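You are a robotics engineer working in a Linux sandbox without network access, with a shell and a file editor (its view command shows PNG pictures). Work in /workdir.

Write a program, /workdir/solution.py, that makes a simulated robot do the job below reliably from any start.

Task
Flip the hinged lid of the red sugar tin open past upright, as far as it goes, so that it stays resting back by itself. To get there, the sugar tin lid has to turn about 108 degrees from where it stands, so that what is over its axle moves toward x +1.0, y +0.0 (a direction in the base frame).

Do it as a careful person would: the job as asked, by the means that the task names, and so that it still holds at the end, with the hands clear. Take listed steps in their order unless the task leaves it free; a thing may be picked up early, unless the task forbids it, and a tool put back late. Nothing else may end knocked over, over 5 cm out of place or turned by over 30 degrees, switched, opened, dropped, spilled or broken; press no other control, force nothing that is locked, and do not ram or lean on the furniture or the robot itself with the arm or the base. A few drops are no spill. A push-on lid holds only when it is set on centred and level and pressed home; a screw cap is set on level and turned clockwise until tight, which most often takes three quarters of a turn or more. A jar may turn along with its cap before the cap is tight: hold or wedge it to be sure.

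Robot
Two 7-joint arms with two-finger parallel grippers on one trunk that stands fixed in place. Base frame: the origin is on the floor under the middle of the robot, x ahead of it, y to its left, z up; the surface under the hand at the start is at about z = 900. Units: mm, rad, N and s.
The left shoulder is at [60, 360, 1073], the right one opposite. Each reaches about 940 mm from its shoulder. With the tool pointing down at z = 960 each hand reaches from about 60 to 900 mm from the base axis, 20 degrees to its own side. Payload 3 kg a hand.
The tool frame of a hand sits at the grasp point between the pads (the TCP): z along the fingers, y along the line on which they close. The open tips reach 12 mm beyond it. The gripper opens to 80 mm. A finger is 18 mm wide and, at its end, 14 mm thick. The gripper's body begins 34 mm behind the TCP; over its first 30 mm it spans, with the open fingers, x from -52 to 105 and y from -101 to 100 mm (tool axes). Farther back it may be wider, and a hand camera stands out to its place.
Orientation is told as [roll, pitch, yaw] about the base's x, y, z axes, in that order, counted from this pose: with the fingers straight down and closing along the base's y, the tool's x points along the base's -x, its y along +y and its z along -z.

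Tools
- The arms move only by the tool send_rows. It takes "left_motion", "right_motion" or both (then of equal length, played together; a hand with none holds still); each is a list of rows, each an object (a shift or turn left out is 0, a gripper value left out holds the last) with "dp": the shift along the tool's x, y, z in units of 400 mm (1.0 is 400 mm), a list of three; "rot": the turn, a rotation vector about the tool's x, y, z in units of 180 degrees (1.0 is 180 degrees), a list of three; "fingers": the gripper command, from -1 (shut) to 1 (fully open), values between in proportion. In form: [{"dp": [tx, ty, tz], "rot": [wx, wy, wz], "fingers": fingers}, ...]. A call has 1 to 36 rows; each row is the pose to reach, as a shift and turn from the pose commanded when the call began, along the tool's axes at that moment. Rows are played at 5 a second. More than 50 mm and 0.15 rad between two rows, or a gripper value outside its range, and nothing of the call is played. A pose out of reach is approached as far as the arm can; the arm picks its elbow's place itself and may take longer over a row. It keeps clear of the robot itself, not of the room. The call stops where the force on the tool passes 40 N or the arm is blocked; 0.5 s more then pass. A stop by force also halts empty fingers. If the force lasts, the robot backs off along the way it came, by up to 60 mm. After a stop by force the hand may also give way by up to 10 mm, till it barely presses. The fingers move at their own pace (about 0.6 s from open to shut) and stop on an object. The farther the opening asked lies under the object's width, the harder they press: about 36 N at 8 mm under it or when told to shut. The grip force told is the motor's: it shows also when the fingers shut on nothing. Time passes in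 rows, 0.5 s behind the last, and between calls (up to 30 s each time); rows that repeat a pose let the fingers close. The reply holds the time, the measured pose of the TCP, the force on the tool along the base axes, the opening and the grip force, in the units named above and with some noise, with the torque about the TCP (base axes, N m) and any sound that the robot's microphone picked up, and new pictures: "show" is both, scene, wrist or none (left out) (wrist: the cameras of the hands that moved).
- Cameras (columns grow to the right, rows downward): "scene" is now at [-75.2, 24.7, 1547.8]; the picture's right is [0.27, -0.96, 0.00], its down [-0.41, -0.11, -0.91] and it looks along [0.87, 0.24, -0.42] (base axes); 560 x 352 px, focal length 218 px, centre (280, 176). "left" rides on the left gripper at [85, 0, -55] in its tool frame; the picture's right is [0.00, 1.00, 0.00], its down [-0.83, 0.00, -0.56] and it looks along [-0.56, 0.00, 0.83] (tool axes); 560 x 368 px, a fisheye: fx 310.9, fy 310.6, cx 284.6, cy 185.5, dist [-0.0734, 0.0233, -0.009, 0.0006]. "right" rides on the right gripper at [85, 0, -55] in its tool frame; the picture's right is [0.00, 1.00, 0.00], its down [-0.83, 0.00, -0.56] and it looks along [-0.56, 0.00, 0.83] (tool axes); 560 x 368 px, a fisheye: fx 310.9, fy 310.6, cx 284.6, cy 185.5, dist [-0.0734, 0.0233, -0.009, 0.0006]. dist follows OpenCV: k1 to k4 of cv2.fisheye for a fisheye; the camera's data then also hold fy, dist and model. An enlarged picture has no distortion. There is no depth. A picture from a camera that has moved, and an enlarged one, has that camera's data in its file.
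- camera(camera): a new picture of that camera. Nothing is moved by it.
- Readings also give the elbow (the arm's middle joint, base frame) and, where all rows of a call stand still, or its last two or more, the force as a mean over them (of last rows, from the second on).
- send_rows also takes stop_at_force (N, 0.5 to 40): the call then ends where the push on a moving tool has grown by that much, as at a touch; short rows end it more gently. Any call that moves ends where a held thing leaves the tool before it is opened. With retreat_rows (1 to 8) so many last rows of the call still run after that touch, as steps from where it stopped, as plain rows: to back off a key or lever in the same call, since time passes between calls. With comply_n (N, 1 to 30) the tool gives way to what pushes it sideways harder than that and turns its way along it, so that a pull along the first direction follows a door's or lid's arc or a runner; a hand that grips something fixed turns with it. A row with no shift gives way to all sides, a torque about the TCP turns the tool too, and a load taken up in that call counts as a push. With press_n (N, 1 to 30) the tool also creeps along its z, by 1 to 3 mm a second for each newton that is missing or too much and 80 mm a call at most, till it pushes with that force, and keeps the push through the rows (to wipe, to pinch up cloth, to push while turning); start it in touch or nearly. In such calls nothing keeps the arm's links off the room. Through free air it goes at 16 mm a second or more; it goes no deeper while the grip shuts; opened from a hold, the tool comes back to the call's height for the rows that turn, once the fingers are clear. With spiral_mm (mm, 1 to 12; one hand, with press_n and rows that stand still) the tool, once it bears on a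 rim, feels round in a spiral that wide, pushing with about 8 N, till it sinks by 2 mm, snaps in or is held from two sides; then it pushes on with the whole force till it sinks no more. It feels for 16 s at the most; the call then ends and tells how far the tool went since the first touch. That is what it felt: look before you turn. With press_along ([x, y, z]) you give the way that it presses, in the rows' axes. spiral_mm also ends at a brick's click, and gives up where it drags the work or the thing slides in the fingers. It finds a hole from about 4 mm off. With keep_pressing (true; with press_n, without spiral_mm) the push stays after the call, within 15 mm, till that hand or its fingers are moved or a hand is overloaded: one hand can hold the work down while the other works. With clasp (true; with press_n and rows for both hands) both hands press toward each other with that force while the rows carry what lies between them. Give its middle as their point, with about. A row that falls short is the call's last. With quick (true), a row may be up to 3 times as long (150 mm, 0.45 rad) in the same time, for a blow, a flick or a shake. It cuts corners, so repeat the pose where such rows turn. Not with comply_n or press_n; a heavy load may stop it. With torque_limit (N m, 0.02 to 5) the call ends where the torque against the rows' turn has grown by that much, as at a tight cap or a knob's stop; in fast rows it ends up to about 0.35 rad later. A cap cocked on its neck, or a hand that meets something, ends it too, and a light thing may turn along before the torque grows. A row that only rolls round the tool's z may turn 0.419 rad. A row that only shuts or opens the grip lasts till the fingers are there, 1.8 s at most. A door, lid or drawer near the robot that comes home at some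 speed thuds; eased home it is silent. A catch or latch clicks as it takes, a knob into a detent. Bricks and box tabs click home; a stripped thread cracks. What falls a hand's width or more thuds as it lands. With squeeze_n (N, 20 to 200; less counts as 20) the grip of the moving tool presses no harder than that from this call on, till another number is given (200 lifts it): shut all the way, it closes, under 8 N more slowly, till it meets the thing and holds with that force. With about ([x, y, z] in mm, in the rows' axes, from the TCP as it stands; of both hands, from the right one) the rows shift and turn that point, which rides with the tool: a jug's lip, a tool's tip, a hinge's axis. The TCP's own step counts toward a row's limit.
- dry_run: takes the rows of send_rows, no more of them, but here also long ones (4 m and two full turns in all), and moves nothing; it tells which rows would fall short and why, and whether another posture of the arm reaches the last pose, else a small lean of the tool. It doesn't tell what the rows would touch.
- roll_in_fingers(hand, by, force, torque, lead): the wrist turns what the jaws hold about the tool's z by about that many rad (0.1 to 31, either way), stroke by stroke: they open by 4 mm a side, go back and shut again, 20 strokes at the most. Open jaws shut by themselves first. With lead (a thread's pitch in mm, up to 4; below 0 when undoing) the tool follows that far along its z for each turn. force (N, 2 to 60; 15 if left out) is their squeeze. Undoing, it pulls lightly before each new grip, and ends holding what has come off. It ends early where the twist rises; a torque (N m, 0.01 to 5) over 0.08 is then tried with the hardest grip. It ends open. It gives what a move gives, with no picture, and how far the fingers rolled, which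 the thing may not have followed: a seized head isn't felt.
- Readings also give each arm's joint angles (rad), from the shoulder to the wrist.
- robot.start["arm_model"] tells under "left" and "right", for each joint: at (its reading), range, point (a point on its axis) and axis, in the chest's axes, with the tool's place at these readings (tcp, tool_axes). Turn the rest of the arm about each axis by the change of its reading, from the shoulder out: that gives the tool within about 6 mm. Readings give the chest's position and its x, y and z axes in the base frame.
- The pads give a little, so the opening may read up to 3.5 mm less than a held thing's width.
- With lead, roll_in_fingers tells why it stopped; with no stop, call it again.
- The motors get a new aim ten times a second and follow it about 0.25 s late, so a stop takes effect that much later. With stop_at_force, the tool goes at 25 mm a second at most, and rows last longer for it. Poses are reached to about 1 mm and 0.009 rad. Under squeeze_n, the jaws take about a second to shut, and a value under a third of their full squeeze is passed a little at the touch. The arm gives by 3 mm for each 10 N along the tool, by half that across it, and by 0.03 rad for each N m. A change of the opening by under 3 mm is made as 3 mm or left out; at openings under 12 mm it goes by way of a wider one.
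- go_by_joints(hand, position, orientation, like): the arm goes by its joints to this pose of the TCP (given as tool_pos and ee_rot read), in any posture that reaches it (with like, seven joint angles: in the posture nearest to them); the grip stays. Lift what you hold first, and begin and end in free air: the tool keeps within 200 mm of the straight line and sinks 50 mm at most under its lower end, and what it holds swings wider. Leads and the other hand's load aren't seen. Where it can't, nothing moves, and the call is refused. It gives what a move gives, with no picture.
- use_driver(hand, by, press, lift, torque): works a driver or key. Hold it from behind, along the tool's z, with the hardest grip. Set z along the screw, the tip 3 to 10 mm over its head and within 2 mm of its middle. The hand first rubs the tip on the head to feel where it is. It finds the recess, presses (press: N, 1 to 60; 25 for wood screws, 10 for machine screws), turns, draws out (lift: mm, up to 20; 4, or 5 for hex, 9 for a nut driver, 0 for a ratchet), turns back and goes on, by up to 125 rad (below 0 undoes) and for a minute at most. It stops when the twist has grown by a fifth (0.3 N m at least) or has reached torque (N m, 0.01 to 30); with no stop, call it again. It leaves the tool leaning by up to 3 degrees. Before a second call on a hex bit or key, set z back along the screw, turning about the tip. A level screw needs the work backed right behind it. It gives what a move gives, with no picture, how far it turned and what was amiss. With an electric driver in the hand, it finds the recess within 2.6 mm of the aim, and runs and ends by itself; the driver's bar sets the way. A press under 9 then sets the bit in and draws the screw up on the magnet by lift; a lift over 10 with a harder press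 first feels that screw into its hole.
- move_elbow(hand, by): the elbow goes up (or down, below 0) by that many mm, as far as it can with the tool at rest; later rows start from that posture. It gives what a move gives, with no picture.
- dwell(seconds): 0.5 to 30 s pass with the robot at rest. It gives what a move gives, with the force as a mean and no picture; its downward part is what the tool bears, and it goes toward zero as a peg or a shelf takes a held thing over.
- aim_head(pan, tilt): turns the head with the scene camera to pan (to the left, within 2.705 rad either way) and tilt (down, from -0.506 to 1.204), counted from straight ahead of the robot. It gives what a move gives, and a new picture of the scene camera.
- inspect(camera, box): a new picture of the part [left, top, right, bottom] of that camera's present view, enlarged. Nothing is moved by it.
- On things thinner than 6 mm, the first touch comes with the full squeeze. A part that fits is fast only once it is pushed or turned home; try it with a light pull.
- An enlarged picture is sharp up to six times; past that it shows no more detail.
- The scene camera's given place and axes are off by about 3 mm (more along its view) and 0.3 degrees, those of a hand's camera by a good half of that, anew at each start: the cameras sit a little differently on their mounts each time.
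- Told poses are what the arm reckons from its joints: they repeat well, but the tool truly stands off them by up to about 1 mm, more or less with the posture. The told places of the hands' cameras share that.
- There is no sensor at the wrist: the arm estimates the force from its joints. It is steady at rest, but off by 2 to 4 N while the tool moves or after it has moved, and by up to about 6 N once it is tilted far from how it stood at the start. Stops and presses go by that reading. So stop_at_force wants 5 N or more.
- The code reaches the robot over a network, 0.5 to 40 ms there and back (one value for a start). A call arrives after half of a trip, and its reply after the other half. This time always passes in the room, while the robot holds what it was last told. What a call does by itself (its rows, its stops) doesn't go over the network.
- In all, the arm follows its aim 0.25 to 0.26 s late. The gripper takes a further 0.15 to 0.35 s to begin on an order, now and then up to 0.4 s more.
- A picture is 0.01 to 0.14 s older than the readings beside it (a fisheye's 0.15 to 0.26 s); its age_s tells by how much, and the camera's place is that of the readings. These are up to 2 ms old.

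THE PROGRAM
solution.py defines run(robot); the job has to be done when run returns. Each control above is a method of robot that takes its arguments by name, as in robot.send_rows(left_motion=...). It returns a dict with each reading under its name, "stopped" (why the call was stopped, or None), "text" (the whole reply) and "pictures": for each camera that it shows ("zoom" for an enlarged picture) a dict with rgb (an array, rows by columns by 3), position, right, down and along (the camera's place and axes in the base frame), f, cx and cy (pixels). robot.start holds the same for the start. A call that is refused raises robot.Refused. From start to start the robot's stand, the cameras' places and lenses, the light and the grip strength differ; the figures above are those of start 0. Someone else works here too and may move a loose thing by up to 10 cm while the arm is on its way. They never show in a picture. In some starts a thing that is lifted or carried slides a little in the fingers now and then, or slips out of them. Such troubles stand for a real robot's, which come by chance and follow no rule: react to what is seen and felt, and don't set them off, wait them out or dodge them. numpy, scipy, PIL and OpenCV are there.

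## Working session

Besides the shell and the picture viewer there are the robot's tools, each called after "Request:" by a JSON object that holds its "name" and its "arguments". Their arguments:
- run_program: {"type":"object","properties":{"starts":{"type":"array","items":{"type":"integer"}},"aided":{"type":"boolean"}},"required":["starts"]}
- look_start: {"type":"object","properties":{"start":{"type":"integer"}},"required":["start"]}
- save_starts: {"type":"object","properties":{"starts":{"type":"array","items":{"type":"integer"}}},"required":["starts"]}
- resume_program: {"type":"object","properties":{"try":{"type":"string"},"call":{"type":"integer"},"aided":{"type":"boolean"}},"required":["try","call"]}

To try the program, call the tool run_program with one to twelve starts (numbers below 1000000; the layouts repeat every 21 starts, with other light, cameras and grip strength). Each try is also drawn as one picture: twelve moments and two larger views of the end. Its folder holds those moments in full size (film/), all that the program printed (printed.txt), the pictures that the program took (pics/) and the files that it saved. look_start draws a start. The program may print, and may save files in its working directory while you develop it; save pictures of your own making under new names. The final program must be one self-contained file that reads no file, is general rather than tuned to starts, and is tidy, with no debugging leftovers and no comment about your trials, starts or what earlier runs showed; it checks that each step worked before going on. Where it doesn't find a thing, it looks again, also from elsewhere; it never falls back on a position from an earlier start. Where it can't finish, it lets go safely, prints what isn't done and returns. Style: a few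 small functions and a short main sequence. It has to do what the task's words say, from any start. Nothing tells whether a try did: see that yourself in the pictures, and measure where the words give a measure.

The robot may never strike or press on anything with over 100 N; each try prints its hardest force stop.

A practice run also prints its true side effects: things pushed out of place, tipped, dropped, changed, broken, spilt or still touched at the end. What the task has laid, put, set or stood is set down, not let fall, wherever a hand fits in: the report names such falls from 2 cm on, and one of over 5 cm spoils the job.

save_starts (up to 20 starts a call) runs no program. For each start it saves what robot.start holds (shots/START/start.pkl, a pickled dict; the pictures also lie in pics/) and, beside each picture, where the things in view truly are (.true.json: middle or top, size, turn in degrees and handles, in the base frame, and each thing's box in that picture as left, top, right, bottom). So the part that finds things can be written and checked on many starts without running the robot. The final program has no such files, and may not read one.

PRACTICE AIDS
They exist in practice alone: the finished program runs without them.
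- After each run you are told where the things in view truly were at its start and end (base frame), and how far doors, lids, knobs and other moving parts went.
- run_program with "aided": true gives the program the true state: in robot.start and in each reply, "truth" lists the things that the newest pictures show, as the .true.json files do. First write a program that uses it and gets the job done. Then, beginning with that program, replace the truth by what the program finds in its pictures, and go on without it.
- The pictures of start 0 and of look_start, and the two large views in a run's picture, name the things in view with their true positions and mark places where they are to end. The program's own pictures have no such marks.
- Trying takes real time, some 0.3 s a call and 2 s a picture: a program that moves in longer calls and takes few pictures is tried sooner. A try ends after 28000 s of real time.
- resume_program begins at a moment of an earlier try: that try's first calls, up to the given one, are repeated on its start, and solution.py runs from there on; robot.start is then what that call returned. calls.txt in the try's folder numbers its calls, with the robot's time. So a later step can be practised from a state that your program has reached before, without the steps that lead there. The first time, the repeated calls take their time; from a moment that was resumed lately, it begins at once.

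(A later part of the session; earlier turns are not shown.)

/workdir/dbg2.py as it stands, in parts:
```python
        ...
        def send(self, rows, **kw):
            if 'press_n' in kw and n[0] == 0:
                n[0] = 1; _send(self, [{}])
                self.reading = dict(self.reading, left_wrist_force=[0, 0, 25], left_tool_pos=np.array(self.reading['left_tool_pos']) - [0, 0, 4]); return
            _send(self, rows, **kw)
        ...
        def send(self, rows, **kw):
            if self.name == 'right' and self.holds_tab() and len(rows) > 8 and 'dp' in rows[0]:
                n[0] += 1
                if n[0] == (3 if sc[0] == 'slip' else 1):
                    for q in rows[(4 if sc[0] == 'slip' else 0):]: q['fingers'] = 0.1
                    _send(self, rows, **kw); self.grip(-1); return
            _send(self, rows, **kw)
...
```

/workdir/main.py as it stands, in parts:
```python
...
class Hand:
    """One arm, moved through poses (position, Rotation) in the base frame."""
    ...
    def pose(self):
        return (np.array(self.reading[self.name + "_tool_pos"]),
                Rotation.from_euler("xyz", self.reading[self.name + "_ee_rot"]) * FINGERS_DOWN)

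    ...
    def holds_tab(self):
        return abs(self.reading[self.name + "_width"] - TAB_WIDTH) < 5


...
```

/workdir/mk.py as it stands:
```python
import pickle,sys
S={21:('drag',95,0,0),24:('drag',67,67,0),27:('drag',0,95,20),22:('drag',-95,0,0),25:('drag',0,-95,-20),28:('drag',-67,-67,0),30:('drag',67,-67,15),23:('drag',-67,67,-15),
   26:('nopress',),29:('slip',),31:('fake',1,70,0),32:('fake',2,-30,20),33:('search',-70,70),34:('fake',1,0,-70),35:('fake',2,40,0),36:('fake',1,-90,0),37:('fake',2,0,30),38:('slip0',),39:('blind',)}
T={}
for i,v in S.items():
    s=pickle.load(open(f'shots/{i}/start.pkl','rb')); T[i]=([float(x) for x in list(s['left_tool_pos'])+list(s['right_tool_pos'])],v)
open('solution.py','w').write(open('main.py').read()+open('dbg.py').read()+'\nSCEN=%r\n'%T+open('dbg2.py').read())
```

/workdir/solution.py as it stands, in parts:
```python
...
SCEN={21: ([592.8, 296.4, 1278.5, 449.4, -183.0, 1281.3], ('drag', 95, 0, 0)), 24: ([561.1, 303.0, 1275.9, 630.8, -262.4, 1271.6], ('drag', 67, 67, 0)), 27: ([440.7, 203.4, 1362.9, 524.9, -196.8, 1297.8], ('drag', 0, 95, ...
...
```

Request:
{"name": "run_program", "arguments": {"starts": [21,24,27,22,25,28], "aided": true}}

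```text
start 21: the program ran to its end; ended at 131 s after 86 calls; force stops 0; side effects: caddy was pushed out of place; picture: runs/016_start21/film.png
truly, at the start (base frame, mm): sugar tin lid middle [599.0, 0.0, 1025.0], turned to -0.0 degrees (shut 0.0, open 110.0); sugar tin middle [600.0, 0.0, 960.0], turned -90.0 degrees; fork middle [931.0, 207.0, 982.0], turned 117.0 degrees
truly, at the end (base frame, mm): sugar tin lid middle [768.0, -8.0, 1070.0], turned to 109.9 degrees (shut 0.0, open 110.0); sugar tin middle [697.0, -9.0, 960.0], turned -89.0 degrees; fork middle [931.0, 207.0, 982.0], turned 117.0 degrees; wooden fork middle [952.0, 76.0, 1029.0], turned 88.0 degrees; fork middle [946.0, 229.0, 973.0], turned 96.0 degrees; fork middle [960.0, 193.0, 999.0], turned -18.0 degrees; plastic cooking spoon middle [975.0, 87.0, 1047.0], turned 101.0 degrees; nylon scraper middle [941.0, 59.0, 1011.0], turned 73.0 degrees; spoon middle [957.0, 245.0, 995.0], turned 44.0 degrees; fork middle [960.0, 240.0, 984.0], turned 90.0 degrees; fork middle [974.0, 152.0, 999.0], turned -83.0 degrees; fork middle [973.0, 264.0, 996.0], turned 90.0 degrees; cutlery drainer middle [968.0, 210.0, 969.0], turned -90.0 degrees; fork middle [981.0, 262.0, 997.0], turned 86.0 degrees; spoon middle [995.0, 168.0, 997.0], turned -54.0 degrees; tongs arm middle [926.0, -11.0, 996.0], turned to 0.2 degrees (shut 0.0, open 18.0)
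truly, parts that move: sugar tin lid turns from 0 (shut) to 110 (open) degrees: -0 at the start, -0 to 110 on the way, 109.9 at the end; tongs arm turns from 0 (shut) to 18 (open) degrees: 0.2 at the start, 0.2 to 0.2 on the way, 0.2 at the end; dishwasher auto button slides from 0 (shut) to 2 (open) mm: -0 at the start, -0 to -0 on the way, -0 at the end; dishwasher eco button slides from 0 (shut) to 2 (open) mm: -0 at the start, -0 to -0 on the way, -0 at the end; dishwasher intensive button slides from 0 (shut) to 2 (open) mm: -0 at the start, -0 to -0 on the way, -0 at the end; dishwasher quick button slides from 0 (shut) to 2 (open) mm: -0 at the start, -0 to -0 on the way, -0 at the end; washer start button slides from 0 (shut) to 2 (open) mm: -0 at the start, -0 to -0 on the way, -0 at the end; tongs lock ring slides from 0 (shut) to 6 (open) mm: 0 at the start, 0 to 0 on the way, 0 at the end
scenario 21 ('drag', 95, 0, 0) 0.0
t50 est [747.0, -4.8, 1021.2, 0.2, -0.2, 0.0] true [746, -3, 1022] -0.0 yaw -90.0 tilt 0 sc 0.93 n4 alt [(0.52, 40)] F [1, 2, -1] w 52.3 0 q7 0.693
t57 est [746.8, -4.5, 1022.1, 0.2, 0.1, 0.0] true [746, -3, 1022] -0.0 yaw -90.0 tilt 0 sc 0.77 n4 alt [(0.47, 67)] F [3, 3, 1] w 52.3 0 q7 1.99
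t84 est [746.5, -5.1, 1022.9, 0.7, -0.1, 5.5] true [745, -4, 1022] 6.7 yaw -89.0 tilt 0 sc 0.79 n5 alt [(0.44, 26)] F [0, 1, -1] w 27.4 34 q7 1.62
t89 est [745.9, -7.5, 1021.8, 0.3, -0.4, 38.0] true [745, -6, 1022] 38.2 yaw -90.0 tilt 0 sc 0.74 n5 alt [(0.44, 0)] F [-1, 1, -1] w 27.4 34 q7 0.735
t97 est [746.6, -6.0, 1022.2, 0.5, 0.4, 37.8] true [745, -4, 1022] 38.2 yaw -90.0 tilt 0 sc 1.08 n5 alt [(0.49, 0)] F [0, 2, -1] w 52.3 0 q7 1.756
t106 est [745.6, -8.9, 1022.1, -0.3, -0.5, 76.3] true [745, -7, 1023] 76.0 yaw -90.0 tilt 0 sc 0.75 n5 alt [(0.38, 48)] F [-1, 0, -1] w 27.4 34 q7 0.712
t114 est [745.5, -8.6, 1022.4, 0.4, 0.2, 75.8] true [744, -7, 1022] 75.8 yaw -90.0 tilt 0 sc 0.87 n5 alt [(0.3, 51)] F [4, 2, -1] w 52.3 0 q7 1.916
t123 est [749.7, -11.0, 1022.0, 0.9, 0.3, 110.3] true [748, -9, 1022] 110.0 yaw -89.0 tilt 1 sc 0.96 n5 alt [(0.33, 61)] F [0, 2, 1] w 27.4 34 q7 0.799
t131 est [749.0, -10.1, 1021.7, 1.1, -0.2, 110.1] true [748, -8, 1022] 109.9 yaw -89.0 tilt 0 sc 0.96 n5 alt [(0.53, 45)] F [2, 2, 1] w 52.3 0 q7 0.712
Done: the lid rests open at 110 degrees.

start 24: the program ran to its end; ended at 137 s after 86 calls; force stops 0; side effects: caddy was pushed out of place; picture: runs/016_start24/film.png
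truly, at the start (base frame, mm): sugar tin lid middle [599.0, 0.0, 1025.0], turned to -0.0 degrees (shut 0.0, open 110.0); sugar tin middle [600.0, 0.0, 960.0], turned -90.0 degrees
truly, at the end (base frame, mm): sugar tin lid middle [747.0, 70.0, 1070.0], turned to 110.0 degrees (shut 0.0, open 110.0); sugar tin middle [676.0, 71.0, 960.0], turned -91.0 degrees; fork middle [931.0, 207.0, 982.0], turned 117.0 degrees; fork middle [946.0, 229.0, 973.0], turned 96.0 degrees; fork middle [960.0, 240.0, 984.0], turned 90.0 degrees; spoon middle [957.0, 245.0, 995.0], turned 44.0 degrees; fork middle [973.0, 264.0, 996.0], turned 90.0 degrees; fork middle [960.0, 193.0, 999.0], turned -18.0 degrees; wooden fork middle [952.0, 76.0, 1029.0], turned 88.0 degrees; cutlery drainer middle [968.0, 210.0, 969.0], turned -90.0 degrees; fork middle [974.0, 152.0, 999.0], turned -83.0 degrees; plastic cooking spoon middle [975.0, 88.0, 1047.0], turned 101.0 degrees; nylon scraper middle [941.0, 60.0, 1011.0], turned 73.0 degrees; spoon middle [995.0, 168.0, 997.0], turned -54.0 degrees; spoon middle [1007.0, 175.0, 1006.0], turned -29.0 degrees; tongs arm middle [926.0, -11.0, 996.0], turned to 0.2 degrees (shut 0.0, open 18.0)
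truly, parts that move: sugar tin lid turns from 0 (shut) to 110 (open) degrees: -0 at the start, -0 to 110 on the way, 110 at the end; tongs arm turns from 0 (shut) to 18 (open) degrees: 0.2 at the start, 0.2 to 0.2 on the way, 0.2 at the end; dishwasher intensive button slides from 0 (shut) to 2 (open) mm: -0 at the start, -0 to -0 on the way, -0 at the end; washer start button slides from 0 (shut) to 2 (open) mm: -0 at the start, -0 to -0 on the way, -0 at the end; tongs lock ring slides from 0 (shut) to 6 (open) mm: 0 at the start, 0 to 0 on the way, 0 at the end
scenario 24 ('drag', 67, 67, 0) 0.0
t53 est [722.0, 68.2, 1021.1, 0.4, -0.3, 0.0] true [719, 67, 1022] -0.0 yaw -90.0 tilt 0 sc 0.93 n4 alt [(0.52, 36)] F [0, 2, -2] w 51.6 0 q7 0.789
t61 est [722.1, 68.5, 1022.3, 0.5, 0.0, 0.2] true [719, 67, 1022] -0.0 yaw -90.0 tilt 0 sc 0.81 n4 alt [(0.45, 116)] F [1, 4, -2] w 51.6 0 q7 1.895
t87 est [723.5, 69.4, 1022.7, 0.7, 0.2, 6.0] true [720, 68, 1022] 7.4 yaw -89.0 tilt 0 sc 0.83 n5 alt [(0.53, 20)] F [0, 3, -1] w 27.6 24 q7 1.562
t92 est [720.9, 69.4, 1021.9, 0.5, -0.6, 38.3] true [719, 68, 1022] 38.6 yaw -90.0 tilt 0 sc 0.67 n13 alt [(0.42, 0)] F [2, 1, -1] w 27.6 24 q7 0.819
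t103 est [722.8, 69.7, 1022.8, 0.9, -0.1, 38.6] true [720, 68, 1022] 38.5 yaw -90.0 tilt 0 sc 0.92 n5 alt [(0.43, 120)] F [0, 4, -3] w 51.6 0 q7 1.861
t113 est [724.0, 70.6, 1022.9, 1.0, -1.2, 76.2] true [721, 70, 1024] 76.3 yaw -89.0 tilt 1 sc 0.94 n5 alt [(0.42, 46)] F [1, 1, -3] w 27.6 24 q7 0.833
t120 est [723.7, 70.9, 1023.2, -0.4, 0.3, 76.9] true [721, 70, 1022] 76.9 yaw -90.0 tilt 0 sc 0.92 n5 alt [(0.22, 0)] F [2, 5, -4] w 51.6 0 q7 1.957
t129 est [729.8, 71.1, 1021.9, -0.1, -0.2, 110.3] true [727, 71, 1022] 109.9 yaw -90.0 tilt 0 sc 0.97 n5 alt [(0.25, 39)] F [2, 2, -1] w 27.6 24 q7 0.934
t137 est [729.6, 71.4, 1021.5, -0.5, -0.3, 110.2] true [727, 71, 1022] 110.0 yaw -91.0 tilt 0 sc 0.94 n5 alt [(0.57, 46)] F [0, 2, 1] w 51.6 0 q7 0.878
Done: the lid rests open at 110 degrees.

start 27: the program ran to its end; ended at 137 s after 86 calls; force stops 0; side effects: caddy was pushed out of place; picture: runs/016_start27/film.png
truly, at the start (base frame, mm): sugar tin lid middle [599.0, 0.0, 1025.0], turned to -0.0 degrees (shut 0.0, open 110.0); sugar tin middle [600.0, 0.0, 960.0], turned -90.0 degrees
truly, at the end (base frame, mm): sugar tin lid middle [669.0, 118.0, 1070.0], turned to 110.0 degrees (shut 0.0, open 110.0); sugar tin middle [601.0, 96.0, 960.0], turned -71.0 degrees; fork middle [931.0, 207.0, 982.0], turned 117.0 degrees; fork middle [946.0, 229.0, 973.0], turned 96.0 degrees; fork middle [960.0, 240.0, 984.0], turned 90.0 degrees; tongs arm middle [926.0, -11.0, 996.0], turned to 0.2 degrees (shut 0.0, open 18.0); spoon middle [957.0, 245.0, 995.0], turned 44.0 degrees; wooden fork middle [952.0, 76.0, 1029.0], turned 88.0 degrees; nylon scraper middle [941.0, 59.0, 1011.0], turned 73.0 degrees; fork middle [973.0, 264.0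, 996.0], turned 90.0 degrees
truly, parts that move: sugar tin lid turns from 0 (shut) to 110 (open) degrees: -0 at the start, -0 to 110 on the way, 110 at the end; tongs arm turns from 0 (shut) to 18 (open) degrees: 0.2 at the start, 0.2 to 0.2 on the way, 0.2 at the end; dishwasher auto button slides from 0 (shut) to 2 (open) mm: -0 at the start, -0 to -0 on the way, -0 at the end; dishwasher intensive button slides from 0 (shut) to 2 (open) mm: -0 at the start, -0 to -0 on the way, -0 at the end; dishwasher quick button slides from 0 (shut) to 2 (open) mm: -0 at the start, -0 to -0 on the way, -0 at the end; washer start button slides from 0 (shut) to 2 (open) mm: -0 at the start, -0 to -0 on the way, -0 at the end; washer spin speed button slides from 0 (shut) to 2 (open) mm: -0 at the start, -0 to -0 on the way, -0 at the end; washer extra rinse button slides from 0 (shut) to 2 (open) mm: -0 at the start, -0 to -0 on the way, -0 at the end
scenario 27 ('drag', 0, 95, 20) 0.0
t50 est [648.4, 111.0, 1022.7, 19.2, -0.0, 0.0] true [648, 111, 1022] -0.0 yaw -71.0 tilt 0 sc 0.93 n4 alt [(0.59, 33)] F [-1, 2, 1] w 52.5 0 q7 0.569
t57 est [647.6, 110.4, 1023.1, 19.2, 0.1, 0.0] true [648, 111, 1022] -0.0 yaw -71.0 tilt 0 sc 0.81 n4 alt [(0.5, 70)] F [-1, 0, 1] w 52.5 0 q7 1.639
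t85 est [647.0, 111.4, 1023.7, 19.4, -0.0, 5.3] true [647, 110, 1022] 7.3 yaw -71.0 tilt 0 sc 0.73 n5 alt [] F [0, 3, 0] w 27.3 34 q7 1.129
t90 est [645.7, 110.0, 1023.9, 18.8, -0.5, 37.1] true [646, 110, 1022] 38.6 yaw -71.0 tilt 0 sc 0.66 n17 alt [(0.45, 0)] F [-1, 1, -2] w 27.3 34 q7 0.49
t101 est [647.0, 110.3, 1022.9, 18.9, 0.2, 38.1] true [647, 110, 1022] 38.4 yaw -71.0 tilt 0 sc 0.86 n5 alt [(0.42, 0)] F [-2, 2, 0] w 52.5 0 q7 1.578
t110 est [648.7, 110.6, 1022.8, 18.0, 0.5, 73.8] true [648, 110, 1023] 75.5 yaw -72.0 tilt 0 sc 0.85 n5 alt [(0.45, 49)] F [-1, 3, -1] w 27.3 34 q7 0.531
t119 est [647.5, 110.7, 1022.9, 18.9, 0.1, 74.1] true [648, 110, 1022] 74.1 yaw -71.0 tilt 0 sc 0.87 n5 alt [(0.22, 1)] F [-3, 3, 1] w 52.1 0 q7 1.972
t129 est [650.5, 112.2, 1023.0, 18.3, 1.0, 110.0] true [651, 112, 1022] 110.0 yaw -72.0 tilt 1 sc 0.98 n5 alt [(0.31, 64)] F [0, 1, 6] w 27.3 34 q7 0.667
t137 est [649.6, 111.9, 1023.3, 18.4, -0.0, 110.3] true [649, 112, 1022] 110.0 yaw -71.0 tilt 0 sc 0.95 n5 alt [(0.42, 0)] F [0, 1, 0] w 52.5 0 q7 0.565
Done: the lid rests open at 110 degrees.

start 22: the program ran to its end; ended at 134 s after 86 calls; force stops 0; side effects: caddy was pushed out of place; picture: runs/016_start22/film.png
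truly, at the start (base frame, mm): sugar tin lid middle [549.0, -50.0, 1025.0], turned to -0.0 degrees (shut 0.0, open 110.0); sugar tin middle [550.0, -50.0, 960.0], turned -90.0 degrees
truly, at the end (base frame, mm): sugar tin lid middle [537.0, -52.0, 1070.0], turned to 109.7 degrees (shut 0.0, open 110.0); sugar tin middle [465.0, -51.0, 960.0], turned -90.0 degrees; dishwasher power button middle [388.0, 13.0, 783.0], slid to -0.0 (shut 0.0, open 2.0); dishwasher auto button middle [388.0, -63.0, 783.0], slid to -0.0 (shut 0.0, open 2.0); dishwasher eco button middle [388.0, -31.0, 783.0], slid to -0.0 (shut 0.0, open 2.0); dishwasher intensive button middle [388.0, -95.0, 783.0], slid to -0.0 (shut 0.0, open 2.0); dishwasher quick button middle [388.0, -127.0, 783.0], slid to -0.0 (shut 0.0, open 2.0); washer start button middle [351.0, 283.0, 776.0], slid to -0.0 (shut 0.0, open 2.0); fork middle [881.0, 157.0, 982.0], turned 117.0 degrees; washer spin speed button middle [351.0, 377.0, 776.0], slid to -0.0 (shut 0.0, open 2.0)
truly, parts that move: sugar tin lid turns from 0 (shut) to 110 (open) degrees: -0 at the start, -0 to 110 on the way, 109.7 at the end; tongs arm turns from 0 (shut) to 18 (open) degrees: 0.2 at the start, 0.2 to 0.2 on the way, 0.2 at the end; washer start button slides from 0 (shut) to 2 (open) mm: -0 at the start, -0 to -0 on the way, -0 at the end; washer spin speed button slides from 0 (shut) to 2 (open) mm: -0 at the start, -0 to -0 on the way, -0 at the end; washer extra rinse button slides from 0 (shut) to 2 (open) mm: -0 at the start, -0 to -0 on the way, -0 at the end; dishwasher power button slides from 0 (shut) to 2 (open) mm: -0 at the start, -0 to -0 on the way, -0 at the end; dishwasher auto button slides from 0 (shut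) to 2 (open) mm: -0 at the start, -0 to -0 on the way, -0 at the end; dishwasher eco button slides from 0 (shut) to 2 (open) mm: -0 at the start, -0 to -0 on the way, -0 at the end
scenario 22 ('drag', -95, 0, 0) 0.0
t49 est [514.2, -52.0, 1021.8, -0.4, -0.3, 0.0] true [512, -51, 1022] -0.0 yaw -90.0 tilt 0 sc 0.93 n4 alt [(0.55, 34)] F [0, 0, 1] w 52.4 0 q7 0.822
t57 est [513.6, -51.4, 1022.7, 0.1, 0.0, 0.0] true [512, -51, 1022] -0.0 yaw -90.0 tilt 0 sc 0.83 n4 alt [(0.47, 45)] F [0, -1, 1] w 52.4 0 q7 1.262
t83 est [513.0, -51.9, 1022.7, 0.3, -0.2, 5.9] true [511, -52, 1022] 6.9 yaw -90.0 tilt 0 sc 0.77 n5 alt [(0.47, 45)] F [0, 2, -1] w 27.4 31 q7 1.061
t88 est [511.7, -51.0, 1021.9, 0.8, -0.4, 38.2] true [510, -51, 1022] 38.6 yaw -90.0 tilt 0 sc 0.66 n17 alt [(0.41, 0)] F [-2, 0, 0] w 27.4 31 q7 0.632
t98 est [512.3, -50.7, 1022.1, 0.3, 0.2, 37.5] true [510, -51, 1022] 37.9 yaw -90.0 tilt 0 sc 0.80 n5 alt [(0.42, 0)] F [1, 1, 1] w 52.4 0 q7 1.075
t107 est [513.3, -51.3, 1022.4, -0.2, -0.3, 73.1] true [511, -51, 1024] 77.0 yaw -90.0 tilt 1 sc 0.54 n13 alt [(0.47, 60)] F [0, 0, -2] w 27.3 31 q7 0.609
t117 est [513.0, -51.1, 1021.9, -0.4, 0.4, 76.1] true [511, -51, 1022] 76.8 yaw -90.0 tilt 0 sc 0.88 n5 alt [(0.38, 48)] F [0, 0, 0] w 52.4 0 q7 1.009
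t126 est [519.4, -52.4, 1021.3, -0.3, 0.8, 109.8] true [518, -51, 1022] 110.0 yaw -90.0 tilt 1 sc 0.73 n5 alt [(0.35, 81)] F [0, 1, 3] w 27.4 30 q7 0.578
t134 est [518.5, -52.2, 1022.0, -0.2, -0.2, 109.6] true [516, -52, 1022] 109.7 yaw -90.0 tilt 0 sc 0.95 n5 alt [(0.54, 45)] F [1, 0, 0] w 52.4 0 q7 0.757
Done: the lid rests open at 110 degrees.

start 25: the program ran to its end; ended at 233 s after 134 calls; force stops 0; side effects: caddy was pushed out of place; picture: runs/016_start25/film.png
truly, at the start (base frame, mm): sugar tin lid middle [549.0, -50.0, 1025.0], turned to -0.0 degrees (shut 0.0, open 110.0); sugar tin middle [550.0, -50.0, 960.0], turned -90.0 degrees; fork middle [881.0, 157.0, 982.0], turned 117.0 degrees
truly, at the end (base frame, mm): sugar tin lid middle [543.0, -149.0, 1025.0], turned to -0.0 degrees (shut 0.0, open 110.0); sugar tin middle [544.0, -150.0, 960.0], turned -109.0 degrees; dishwasher power button middle [388.0, 13.0, 783.0], slid to -0.0 (shut 0.0, open 2.0); dishwasher eco button middle [388.0, -31.0, 783.0], slid to -0.0 (shut 0.0, open 2.0); fork middle [881.0, 157.0, 982.0], turned 117.0 degrees; dishwasher auto button middle [388.0, -63.0, 783.0], slid to -0.0 (shut 0.0, open 2.0); washer start button middle [351.0, 283.0, 776.0], slid to -0.0 (shut 0.0, open 2.0); dishwasher delay button middle [388.0, -324.0, 783.0], slid to -0.0 (shut 0.0, open 2.0); dishwasher half load button middle [388.0, -361.0, 783.0], slid to -0.0 (shut 0.0, open 2.0); dishwasher intensive button middle [388.0, -95.0, 783.0], slid to -0.0 (shut 0.0, open 2.0); wooden fork middle [902.0, 26.0, 1029.0], turned 88.0 degrees
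truly, parts that move: sugar tin lid turns from 0 (shut) to 110 (open) degrees: -0 at the start, -0 to 0.1 on the way, -0 at the end; tongs arm turns from 0 (shut) to 18 (open) degrees: 0.2 at the start, 0.2 to 0.2 on the way, 0.2 at the end; washer start button slides from 0 (shut) to 2 (open) mm: -0 at the start, -0 to -0 on the way, -0 at the end; dishwasher start button slides from 0 (shut) to 2 (open) mm: -0 at the start, -0 to -0 on the way, -0 at the end; dishwasher quick button slides from 0 (shut) to 2 (open) mm: -0 at the start, -0 to -0 on the way, -0 at the end; dishwasher delay button slides from 0 (shut) to 2 (open) mm: -0 at the start, -0 to -0 on the way, -0 at the end; dishwasher half load button slides from 0 (shut) to 2 (open) mm: -0 at the start, -0 to -0 on the way, -0 at the end; dishwasher intensive button slides from 0 (shut) to 2 (open) mm: -0 at the start, -0 to -0 on the way, -0 at the end
st [599.7, -164.4, 1021.6, -18.8, 0.3, 0.0] true [600, -163, 1022] -0.0 yaw -109.0 tilt 0 sc 0.79 n4 alt [(0.49, 47)] F [3, -2, 0] w 51.5 0 q7 1.649
t82 est None true [599, -164, 1021] 0.0 yaw -108.0 tilt 7 sc 0.73 n5 alt [(0.48, 75)] F [3, -1, -1] w 27.7 22 q7 1.393
Trouble: the hand cameras do not show the tin standing where it was
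t110 est [596.9, -166.4, 1021.1, -19.4, -0.2, 0.0] true [596, -164, 1022] -0.0 yaw -109.0 tilt 0 sc 0.94 n5 alt [(0.49, 51)] F [1, 0, 0] w 51.5 0 q7 0.944
t118 est [596.6, -165.9, 1021.7, -19.2, 0.2, 0.0] true [596, -164, 1022] -0.0 yaw -109.0 tilt 0 sc 0.81 n4 alt [(0.48, 85)] F [3, 0, -2] w 51.5 0 q7 1.714
t144 est None true [596, -166, 1021] 0.0 yaw -109.0 tilt 7 sc 0.74 n5 alt [(0.47, 75)] F [1, 0, -1] w 27.4 22 q7 1.449
Trouble: the hand cameras do not show the tin standing where it was
t172 est [594.8, -168.3, 1020.8, -19.4, -0.1, 0.0] true [594, -166, 1022] -0.0 yaw -109.0 tilt 0 sc 0.94 n4 alt [(0.5, 50)] F [1, 0, 1] w 51.5 0 q7 0.998
t180 est [594.4, -167.9, 1021.5, -19.2, 0.3, 0.0] true [594, -166, 1022] -0.0 yaw -109.0 tilt 0 sc 0.80 n4 alt [(0.49, 88)] F [1, 0, -1] w 51.5 0 q7 1.73
  [send_rows] ['right hand out of reach, approached as far as the arm can: row 8 (row 8: the arm would meet the other arm; short by 4.0 mm and 0.035 rad)']
Trouble: the right hand fell short of its goal
  [send_rows] ['left hand out of reach, approached as far as the arm can: row 16 (row 16: joint 2, 7 at its end (1 is at the shoulder); short by 10.0 mm and 0.07 rad)']
While drawing back: the left hand fell short of its goal
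  [send_rows] ['left hand out of reach, approached as far as the arm can: row 1 (row 1: joint 2, 7 at its end (1 is at the shoulder); short by 3.0 mm and 0.105 rad)']
Trouble: the left hand fell short of its goal
  [send_rows] ['left hand out of reach, approached as far as the arm can: row 1 (row 1: joint 2, 7 at its end (1 is at the shoulder); short by 17.0 mm and 0.105 rad)']
While drawing back: the left hand fell short of its goal
  [send_rows] ['left hand out of reach, approached as far as the arm can: row 1 (row 1: joint 2, 7 at its end (1 is at the shoulder); short by 4.0 mm and 0.105 rad)']
Trouble: the left hand fell short of its goal
  [send_rows] ['left hand out of reach, approached as far as the arm can: row 1 (row 1: joint 2, 7 at its end (1 is at the shoulder); short by 17.0 mm and 0.105 rad)']
While drawing back: the left hand fell short of its goal
Not done: the lid of the sugar tin is not fully open.

start 28: the program ran to its end; ended at 136 s after 86 calls; force stops 0; side effects: caddy was pushed out of place; picture: runs/016_start28/film.png
truly, at the start (base frame, mm): sugar tin lid middle [549.0, -50.0, 1025.0], turned to -0.0 degrees (shut 0.0, open 110.0); sugar tin middle [550.0, -50.0, 960.0], turned -90.0 degrees
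truly, at the end (base frame, mm): sugar tin lid middle [561.0, -116.0, 1070.0], turned to 110.0 degrees (shut 0.0, open 110.0); sugar tin middle [490.0, -115.0, 960.0], turned -91.0 degrees; dishwasher power button middle [388.0, 13.0, 783.0], slid to -0.0 (shut 0.0, open 2.0); dishwasher eco button middle [388.0, -31.0, 783.0], slid to -0.0 (shut 0.0, open 2.0); dishwasher quick button middle [388.0, -127.0, 783.0], slid to -0.0 (shut 0.0, open 2.0); dishwasher intensive button middle [388.0, -95.0, 783.0], slid to -0.0 (shut 0.0, open 2.0); dishwasher auto button middle [388.0, -63.0, 783.0], slid to -0.0 (shut 0.0, open 2.0); fork middle [881.0, 157.0, 982.0], turned 117.0 degrees; washer start button middle [350.0, 284.0, 776.0], slid to -0.0 (shut 0.0, open 2.0); dishwasher delay button middle [388.0, -324.0, 783.0], slid to -0.0 (shut 0.0, open 2.0); wooden fork middle [902.0, 26.0, 1029.0], turned 88.0 degrees; nylon scraper middle [891.0, 10.0, 1011.0], turned 73.0 degrees; tongs arm middle [876.0, -61.0, 996.0], turned to 0.2 degrees (shut 0.0, open 18.0); plastic cooking spoon middle [925.0, 38.0, 1047.0], turned 101.0 degrees; dishwasher half load button middle [388.0, -361.0, 783.0], slid to -0.0 (shut 0.0, open 2.0); fork middle [896.0, 179.0, 973.0], turned 96.0 degrees
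truly, parts that move: sugar tin lid turns from 0 (shut) to 110 (open) degrees: -0 at the start, -0 to 110 on the way, 110 at the end; tongs arm turns from 0 (shut) to 18 (open) degrees: 0.2 at the start, 0.2 to 0.2 on the way, 0.2 at the end; washer start button slides from 0 (shut) to 2 (open) mm: -0 at the start, -0 to -0 on the way, -0 at the end; dishwasher power button slides from 0 (shut) to 2 (open) mm: -0 at the start, -0 to -0 on the way, -0 at the end; dishwasher eco button slides from 0 (shut) to 2 (open) mm: -0 at the start, -0 to -0 on the way, -0 at the end; dishwasher quick button slides from 0 (shut) to 2 (open) mm: -0 at the start, -0 to -0 on the way, -0 at the end; dishwasher intensive button slides from 0 (shut) to 2 (open) mm: -0 at the start, -0 to -0 on the way, -0 at the end; dishwasher auto button slides from 0 (shut) to 2 (open) mm: -0 at the start, -0 to -0 on the way, -0 at the end
scenario 28 ('drag', -67, -67, 0) 0.0
t48 est [534.3, -116.6, 1021.9, 0.2, -0.3, 0.0] true [533, -116, 1022] -0.0 yaw -90.0 tilt 0 sc 0.93 n5 alt [(0.51, 44)] F [0, -1, -1] w 52.2 0 q7 0.737
t56 est [533.1, -116.9, 1022.9, -0.1, 0.1, 0.0] true [533, -116, 1022] -0.0 yaw -90.0 tilt 0 sc 0.83 n4 alt [(0.48, 43)] F [0, -1, -2] w 52.2 0 q7 1.182
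t85 est [532.7, -117.1, 1023.1, -0.1, 0.0, 5.7] true [532, -117, 1022] 6.5 yaw -90.0 tilt 0 sc 0.76 n5 alt [(0.44, 42)] F [0, -1, -1] w 27.4 35 q7 0.995
t90 est [532.8, -115.8, 1022.7, 0.6, -0.5, 37.1] true [532, -116, 1022] 37.5 yaw -90.0 tilt 0 sc 0.64 n17 alt [(0.44, 0)] F [0, 0, -1] w 27.4 35 q7 0.552
t100 est [533.0, -116.9, 1022.6, -0.2, -0.1, 37.3] true [533, -117, 1022] 37.5 yaw -90.0 tilt 0 sc 1.22 n5 alt [(0.64, 0)] F [1, -1, -1] w 52.2 0 q7 0.995
t109 est [534.5, -116.8, 1022.3, -0.0, -0.4, 71.2] true [534, -117, 1022] 73.6 yaw -90.0 tilt 0 sc 0.59 n13 alt [(0.5, 59)] F [-1, -2, 0] w 27.4 35 q7 0.506
t118 est [535.1, -115.6, 1022.5, -0.6, 0.0, 73.5] true [535, -116, 1022] 73.7 yaw -90.0 tilt 0 sc 1.06 n5 alt [(0.4, 41)] F [3, 0, -2] w 52.2 0 q7 0.972
t128 est [540.7, -116.0, 1022.3, -0.7, -0.1, 110.3] true [541, -116, 1022] 110.0 yaw -91.0 tilt 0 sc 0.72 n5 alt [(0.35, 82)] F [1, -4, 2] w 27.4 35 q7 0.447
t136 est [541.9, -115.7, 1022.7, -0.7, -0.3, 110.4] true [541, -116, 1022] 110.0 yaw -91.0 tilt 0 sc 0.93 n5 alt [(0.55, 43)] F [0, -1, 0] w 52.2 0 q7 0.689
Done: the lid rests open at 110 degrees.
```

```bash
cd /workdir && head -c 1500 runs/016_start25/printed.txt; echo; sed -n 18,60p runs/016_start25/calls.txt | tr '\n' ';'; ls runs/016_start25 runs/016_start25/pics runs/016_start25/film | tr '\n' ' '
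```

```text
scenario 25 ('drag', 0, -95, -20) 0.0
t48 est [600.0, -164.8, 1021.0, -18.8, -0.1, 0.0] true [600, -163, 1022] -0.0 yaw -109.0 tilt 0 sc 0.94 n4 alt [(0.53, 47)] F [2, -1, -1] w 51.5 0 q7 0.888
t55 est [599.7, -164.4, 1021.6, -18.8, 0.3, 0.0] true [600, -163, 1022] -0.0 yaw -109.0 tilt 0 sc 0.79 n4 alt [(0.49, 47)] F [3, -2, 0] w 51.5 0 q7 1.649
t82 est None true [599, -164, 1021] 0.0 yaw -108.0 tilt 7 sc 0.73 n5 alt [(0.48, 75)] F [3, -1, -1] w 27.7 22 q7 1.393
Trouble: the hand cameras do not show the tin standing where it was
t110 est [596.9, -166.4, 1021.1, -19.4, -0.2, 0.0] true [596, -164, 1022] -0.0 yaw -109.0 tilt 0 sc 0.94 n5 alt [(0.49, 51)] F [1, 0, 0] w 51.5 0 q7 0.944
t118 est [596.6, -165.9, 1021.7, -19.2, 0.2, 0.0] true [596, -164, 1022] -0.0 yaw -109.0 tilt 0 sc 0.81 n4 alt [(0.48, 85)] F [3, 0, -2] w 51.5 0 q7 1.714
t144 est None true [596, -166, 1021] 0.0 yaw -109.0 tilt 7 sc 0.74 n5 alt [(0.47, 75)] F [1, 0, -1] w 27.4 22 q7 1.449
Trouble: the hand cameras do not show the tin standing where it was
t172 est [594.8, -168.3, 1020.8, -19.4, -0.1, 0.0] true [594, -166, 1022] -0.0 yaw -109.0 tilt 0 sc 0.94 n4 alt [(0.5, 50)] F [1, 0, 1] w 51.5 0 q7 0.998
t180 est [594.4, -167.9, 1021.5, -19.2, 0.3, 0.0] true [594, -166, 1022] -0.0 yaw -109.0 tilt 0 sc 0.80 n4 alt [(0.49, 88)] F [1, 0, -1] w 51.5 0 q7 1.73
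  [send_rows] ['right hand out of reach, approached as far as the arm can: row 8 (row 8: the arm would meet the other arm; short by 4.0 mm and 0.035 rad)']
Trou
18 31.0 s send_rows;19 33.1 s send_rows;20 34.1 s dwell;21 35.2 s aim_head;22 35.2 s camera;23 36.9 s send_rows;24 39.2 s send_rows;25 44.8 s send_rows;26 46.5 s send_rows;27 47.5 s dwell;28 47.5 s camera;29 47.5 s camera;30 48.4 s dry_run;31 54.1 s send_rows;32 55.1 s dwell;33 55.1 s camera;34 55.1 s camera;35 57.7 s send_rows;36 59.8 s send_rows;37 61.9 s send_rows;38 66.2 s send_rows;39 67.3 s send_rows;40 69.9 s send_rows;41 72.6 s send_rows;42 74.1 s send_rows;43 78.4 s send_rows;44 80.7 s send_rows;45 81.7 s dwell;46 81.7 s camera;47 81.7 s camera;48 83.9 s send_rows;49 86.0 s send_rows;50 87.3 s send_rows;51 91.4 s send_rows;52 93.5 s send_rows;53 94.8 s send_rows;54 96.9 s send_rows;55 98.0 s aim_head;56 98.0 s camera;57 99.7 s send_rows;58 101.8 s send_rows;59 107.3 s send_rows;60 109.0 s send_rows;runs/016_start25: calls.txt film film.png pics printed.txt solution.py  runs/016_start25/film: 00_0s.png 01_9s.png 02_33s.png 03_45s.png 04_73s.png 05_91s.png 06_107s.png 07_132s.png 08_160s.png 09_179s.png 10_211s.png 11_233s.png  runs/016_start25/pics: 000_left.json 000_left.png 000_right.json 000_right.png 000_scene.json 000_scene.png 001_scene.json 001_scene.png 002_scene.json 002_scene.png 009_left.json 009_left.png 010_right.json 010_right.png 026_scene.json 026_scene.png 027_scene.json 027_scene.png 034_left.json 034_left.png 035_right.json 035_right.png 040_left.json 040_left.png 041_right.json 041_right.png 057_left.json 057_left.png 058_right.json 058_right.png 069_scene.json 069_scene.png 070_scene.json 070_scene.png 077_left.json 077_left.png 078_right.json 078_right.png 083_left.json 083_left.png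 084_right.json 084_right.png 099_left.json 099_left.png 100_right.json 100_right.png 110_scene.json 110_scene.png 111_scene.json 111_scene.png 118_left.json 118_left.png 119_right.json 119_right.png 124_left.json 124_left.png 125_right.json 125_right.png 142_scene.json 142_scene.png 143_scene.json 143_scene.png 151_scene.json 151_scene.png 152_scene.json 152_scene.png 
```

View /workdir/runs/016_start25/film.png

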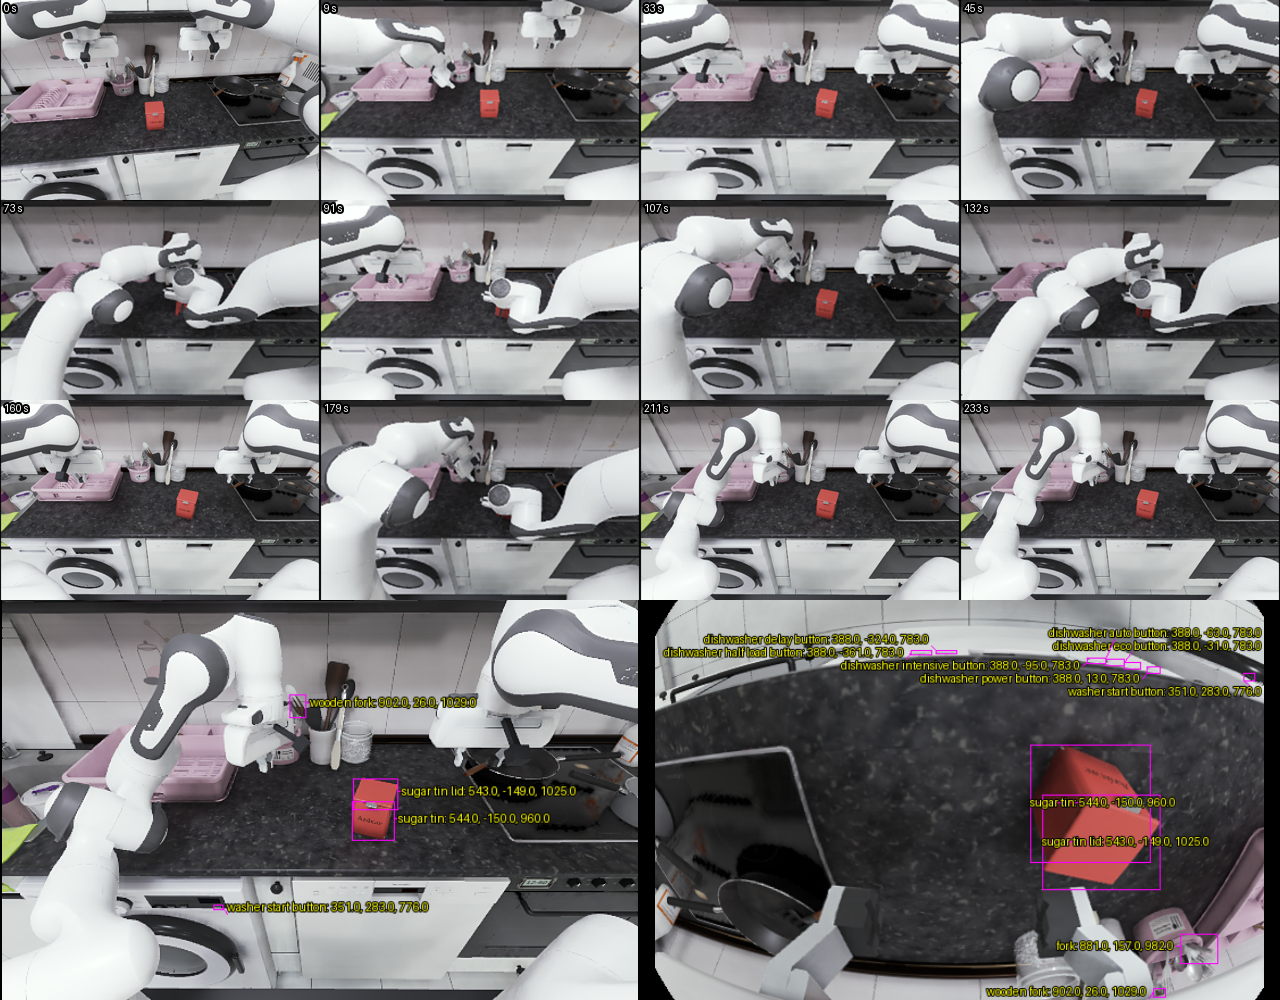

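```bash
cd /workdir && cat >> dbg2.py <<'EOF'
_run2 = run
def run(robot):
    global withdraw
    me = np.r_[robot.start['left_tool_pos'], robot.start['right_tool_pos']]
    k = min(SCEN, key=lambda i: np.linalg.norm(me - SCEN[i][0])); sc = SCEN[k][1]
    if PROBE:
        mv = Hand.move
        def move(self, *goals, **kw):
            if self.name == 'right' and self.holds_tab() and len(goals) >= 10 and not kw:
                rows = self.rows(goals); P0 = self.pose()[0]; last = np.zeros(3); out = []
                F0 = np.array(self.reading['right_wrist_force'])
                for g in goals:
                    # incremental rows
                    prev = getattr(self, 'prev', None) or self.pose()
                    row = {'dp': (prev[1].inv().apply(g[0] - prev[0]) / 400).tolist(), 'rot': ((prev[1].inv() * g[1]).as_rotvec() / np.pi).tolist()}
                    self.prev = g
                    self.send([row] * 3); R = self.reading
                    out.append((np.round(np.array(R['right_wrist_force']) - F0).astype(int).tolist(), np.round(R['left_wrist_force']).astype(int).tolist(), round(R['left_tool_pos'][2], 1)))
                print('probe', *out, sep=' ')
                T = {t['name']: t for n in ('left', 'right') for t in self.robot.camera(camera=n).get('truth', [])}
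                print('lid', T.get('sugar tin lid', {}).get('now'), 'tilt', T.get('sugar tin', {}).get('tilt'), 'elbow', R['left_elbow'], R['left_joint angles'])
                raise SystemExit
            mv(self, *goals, **kw)
        Hand.move = move
    try: _run2(robot)
    except SystemExit: pass
EOF
sed -i "s/'\\\\nSCEN=%r\\\\n'%T/'\\\\nSCEN=%r\\\\nPROBE=%r\\\\n'%(T,'probe' in sys.argv)/; s/^T={}/if 'plain' in sys.argv: S={i:('plain',) for i in range(40)}\nT={}/" mk.py && python mk.py probe plain && python -c "import solution; print(solution.PROBE)"
```

```text
True
```

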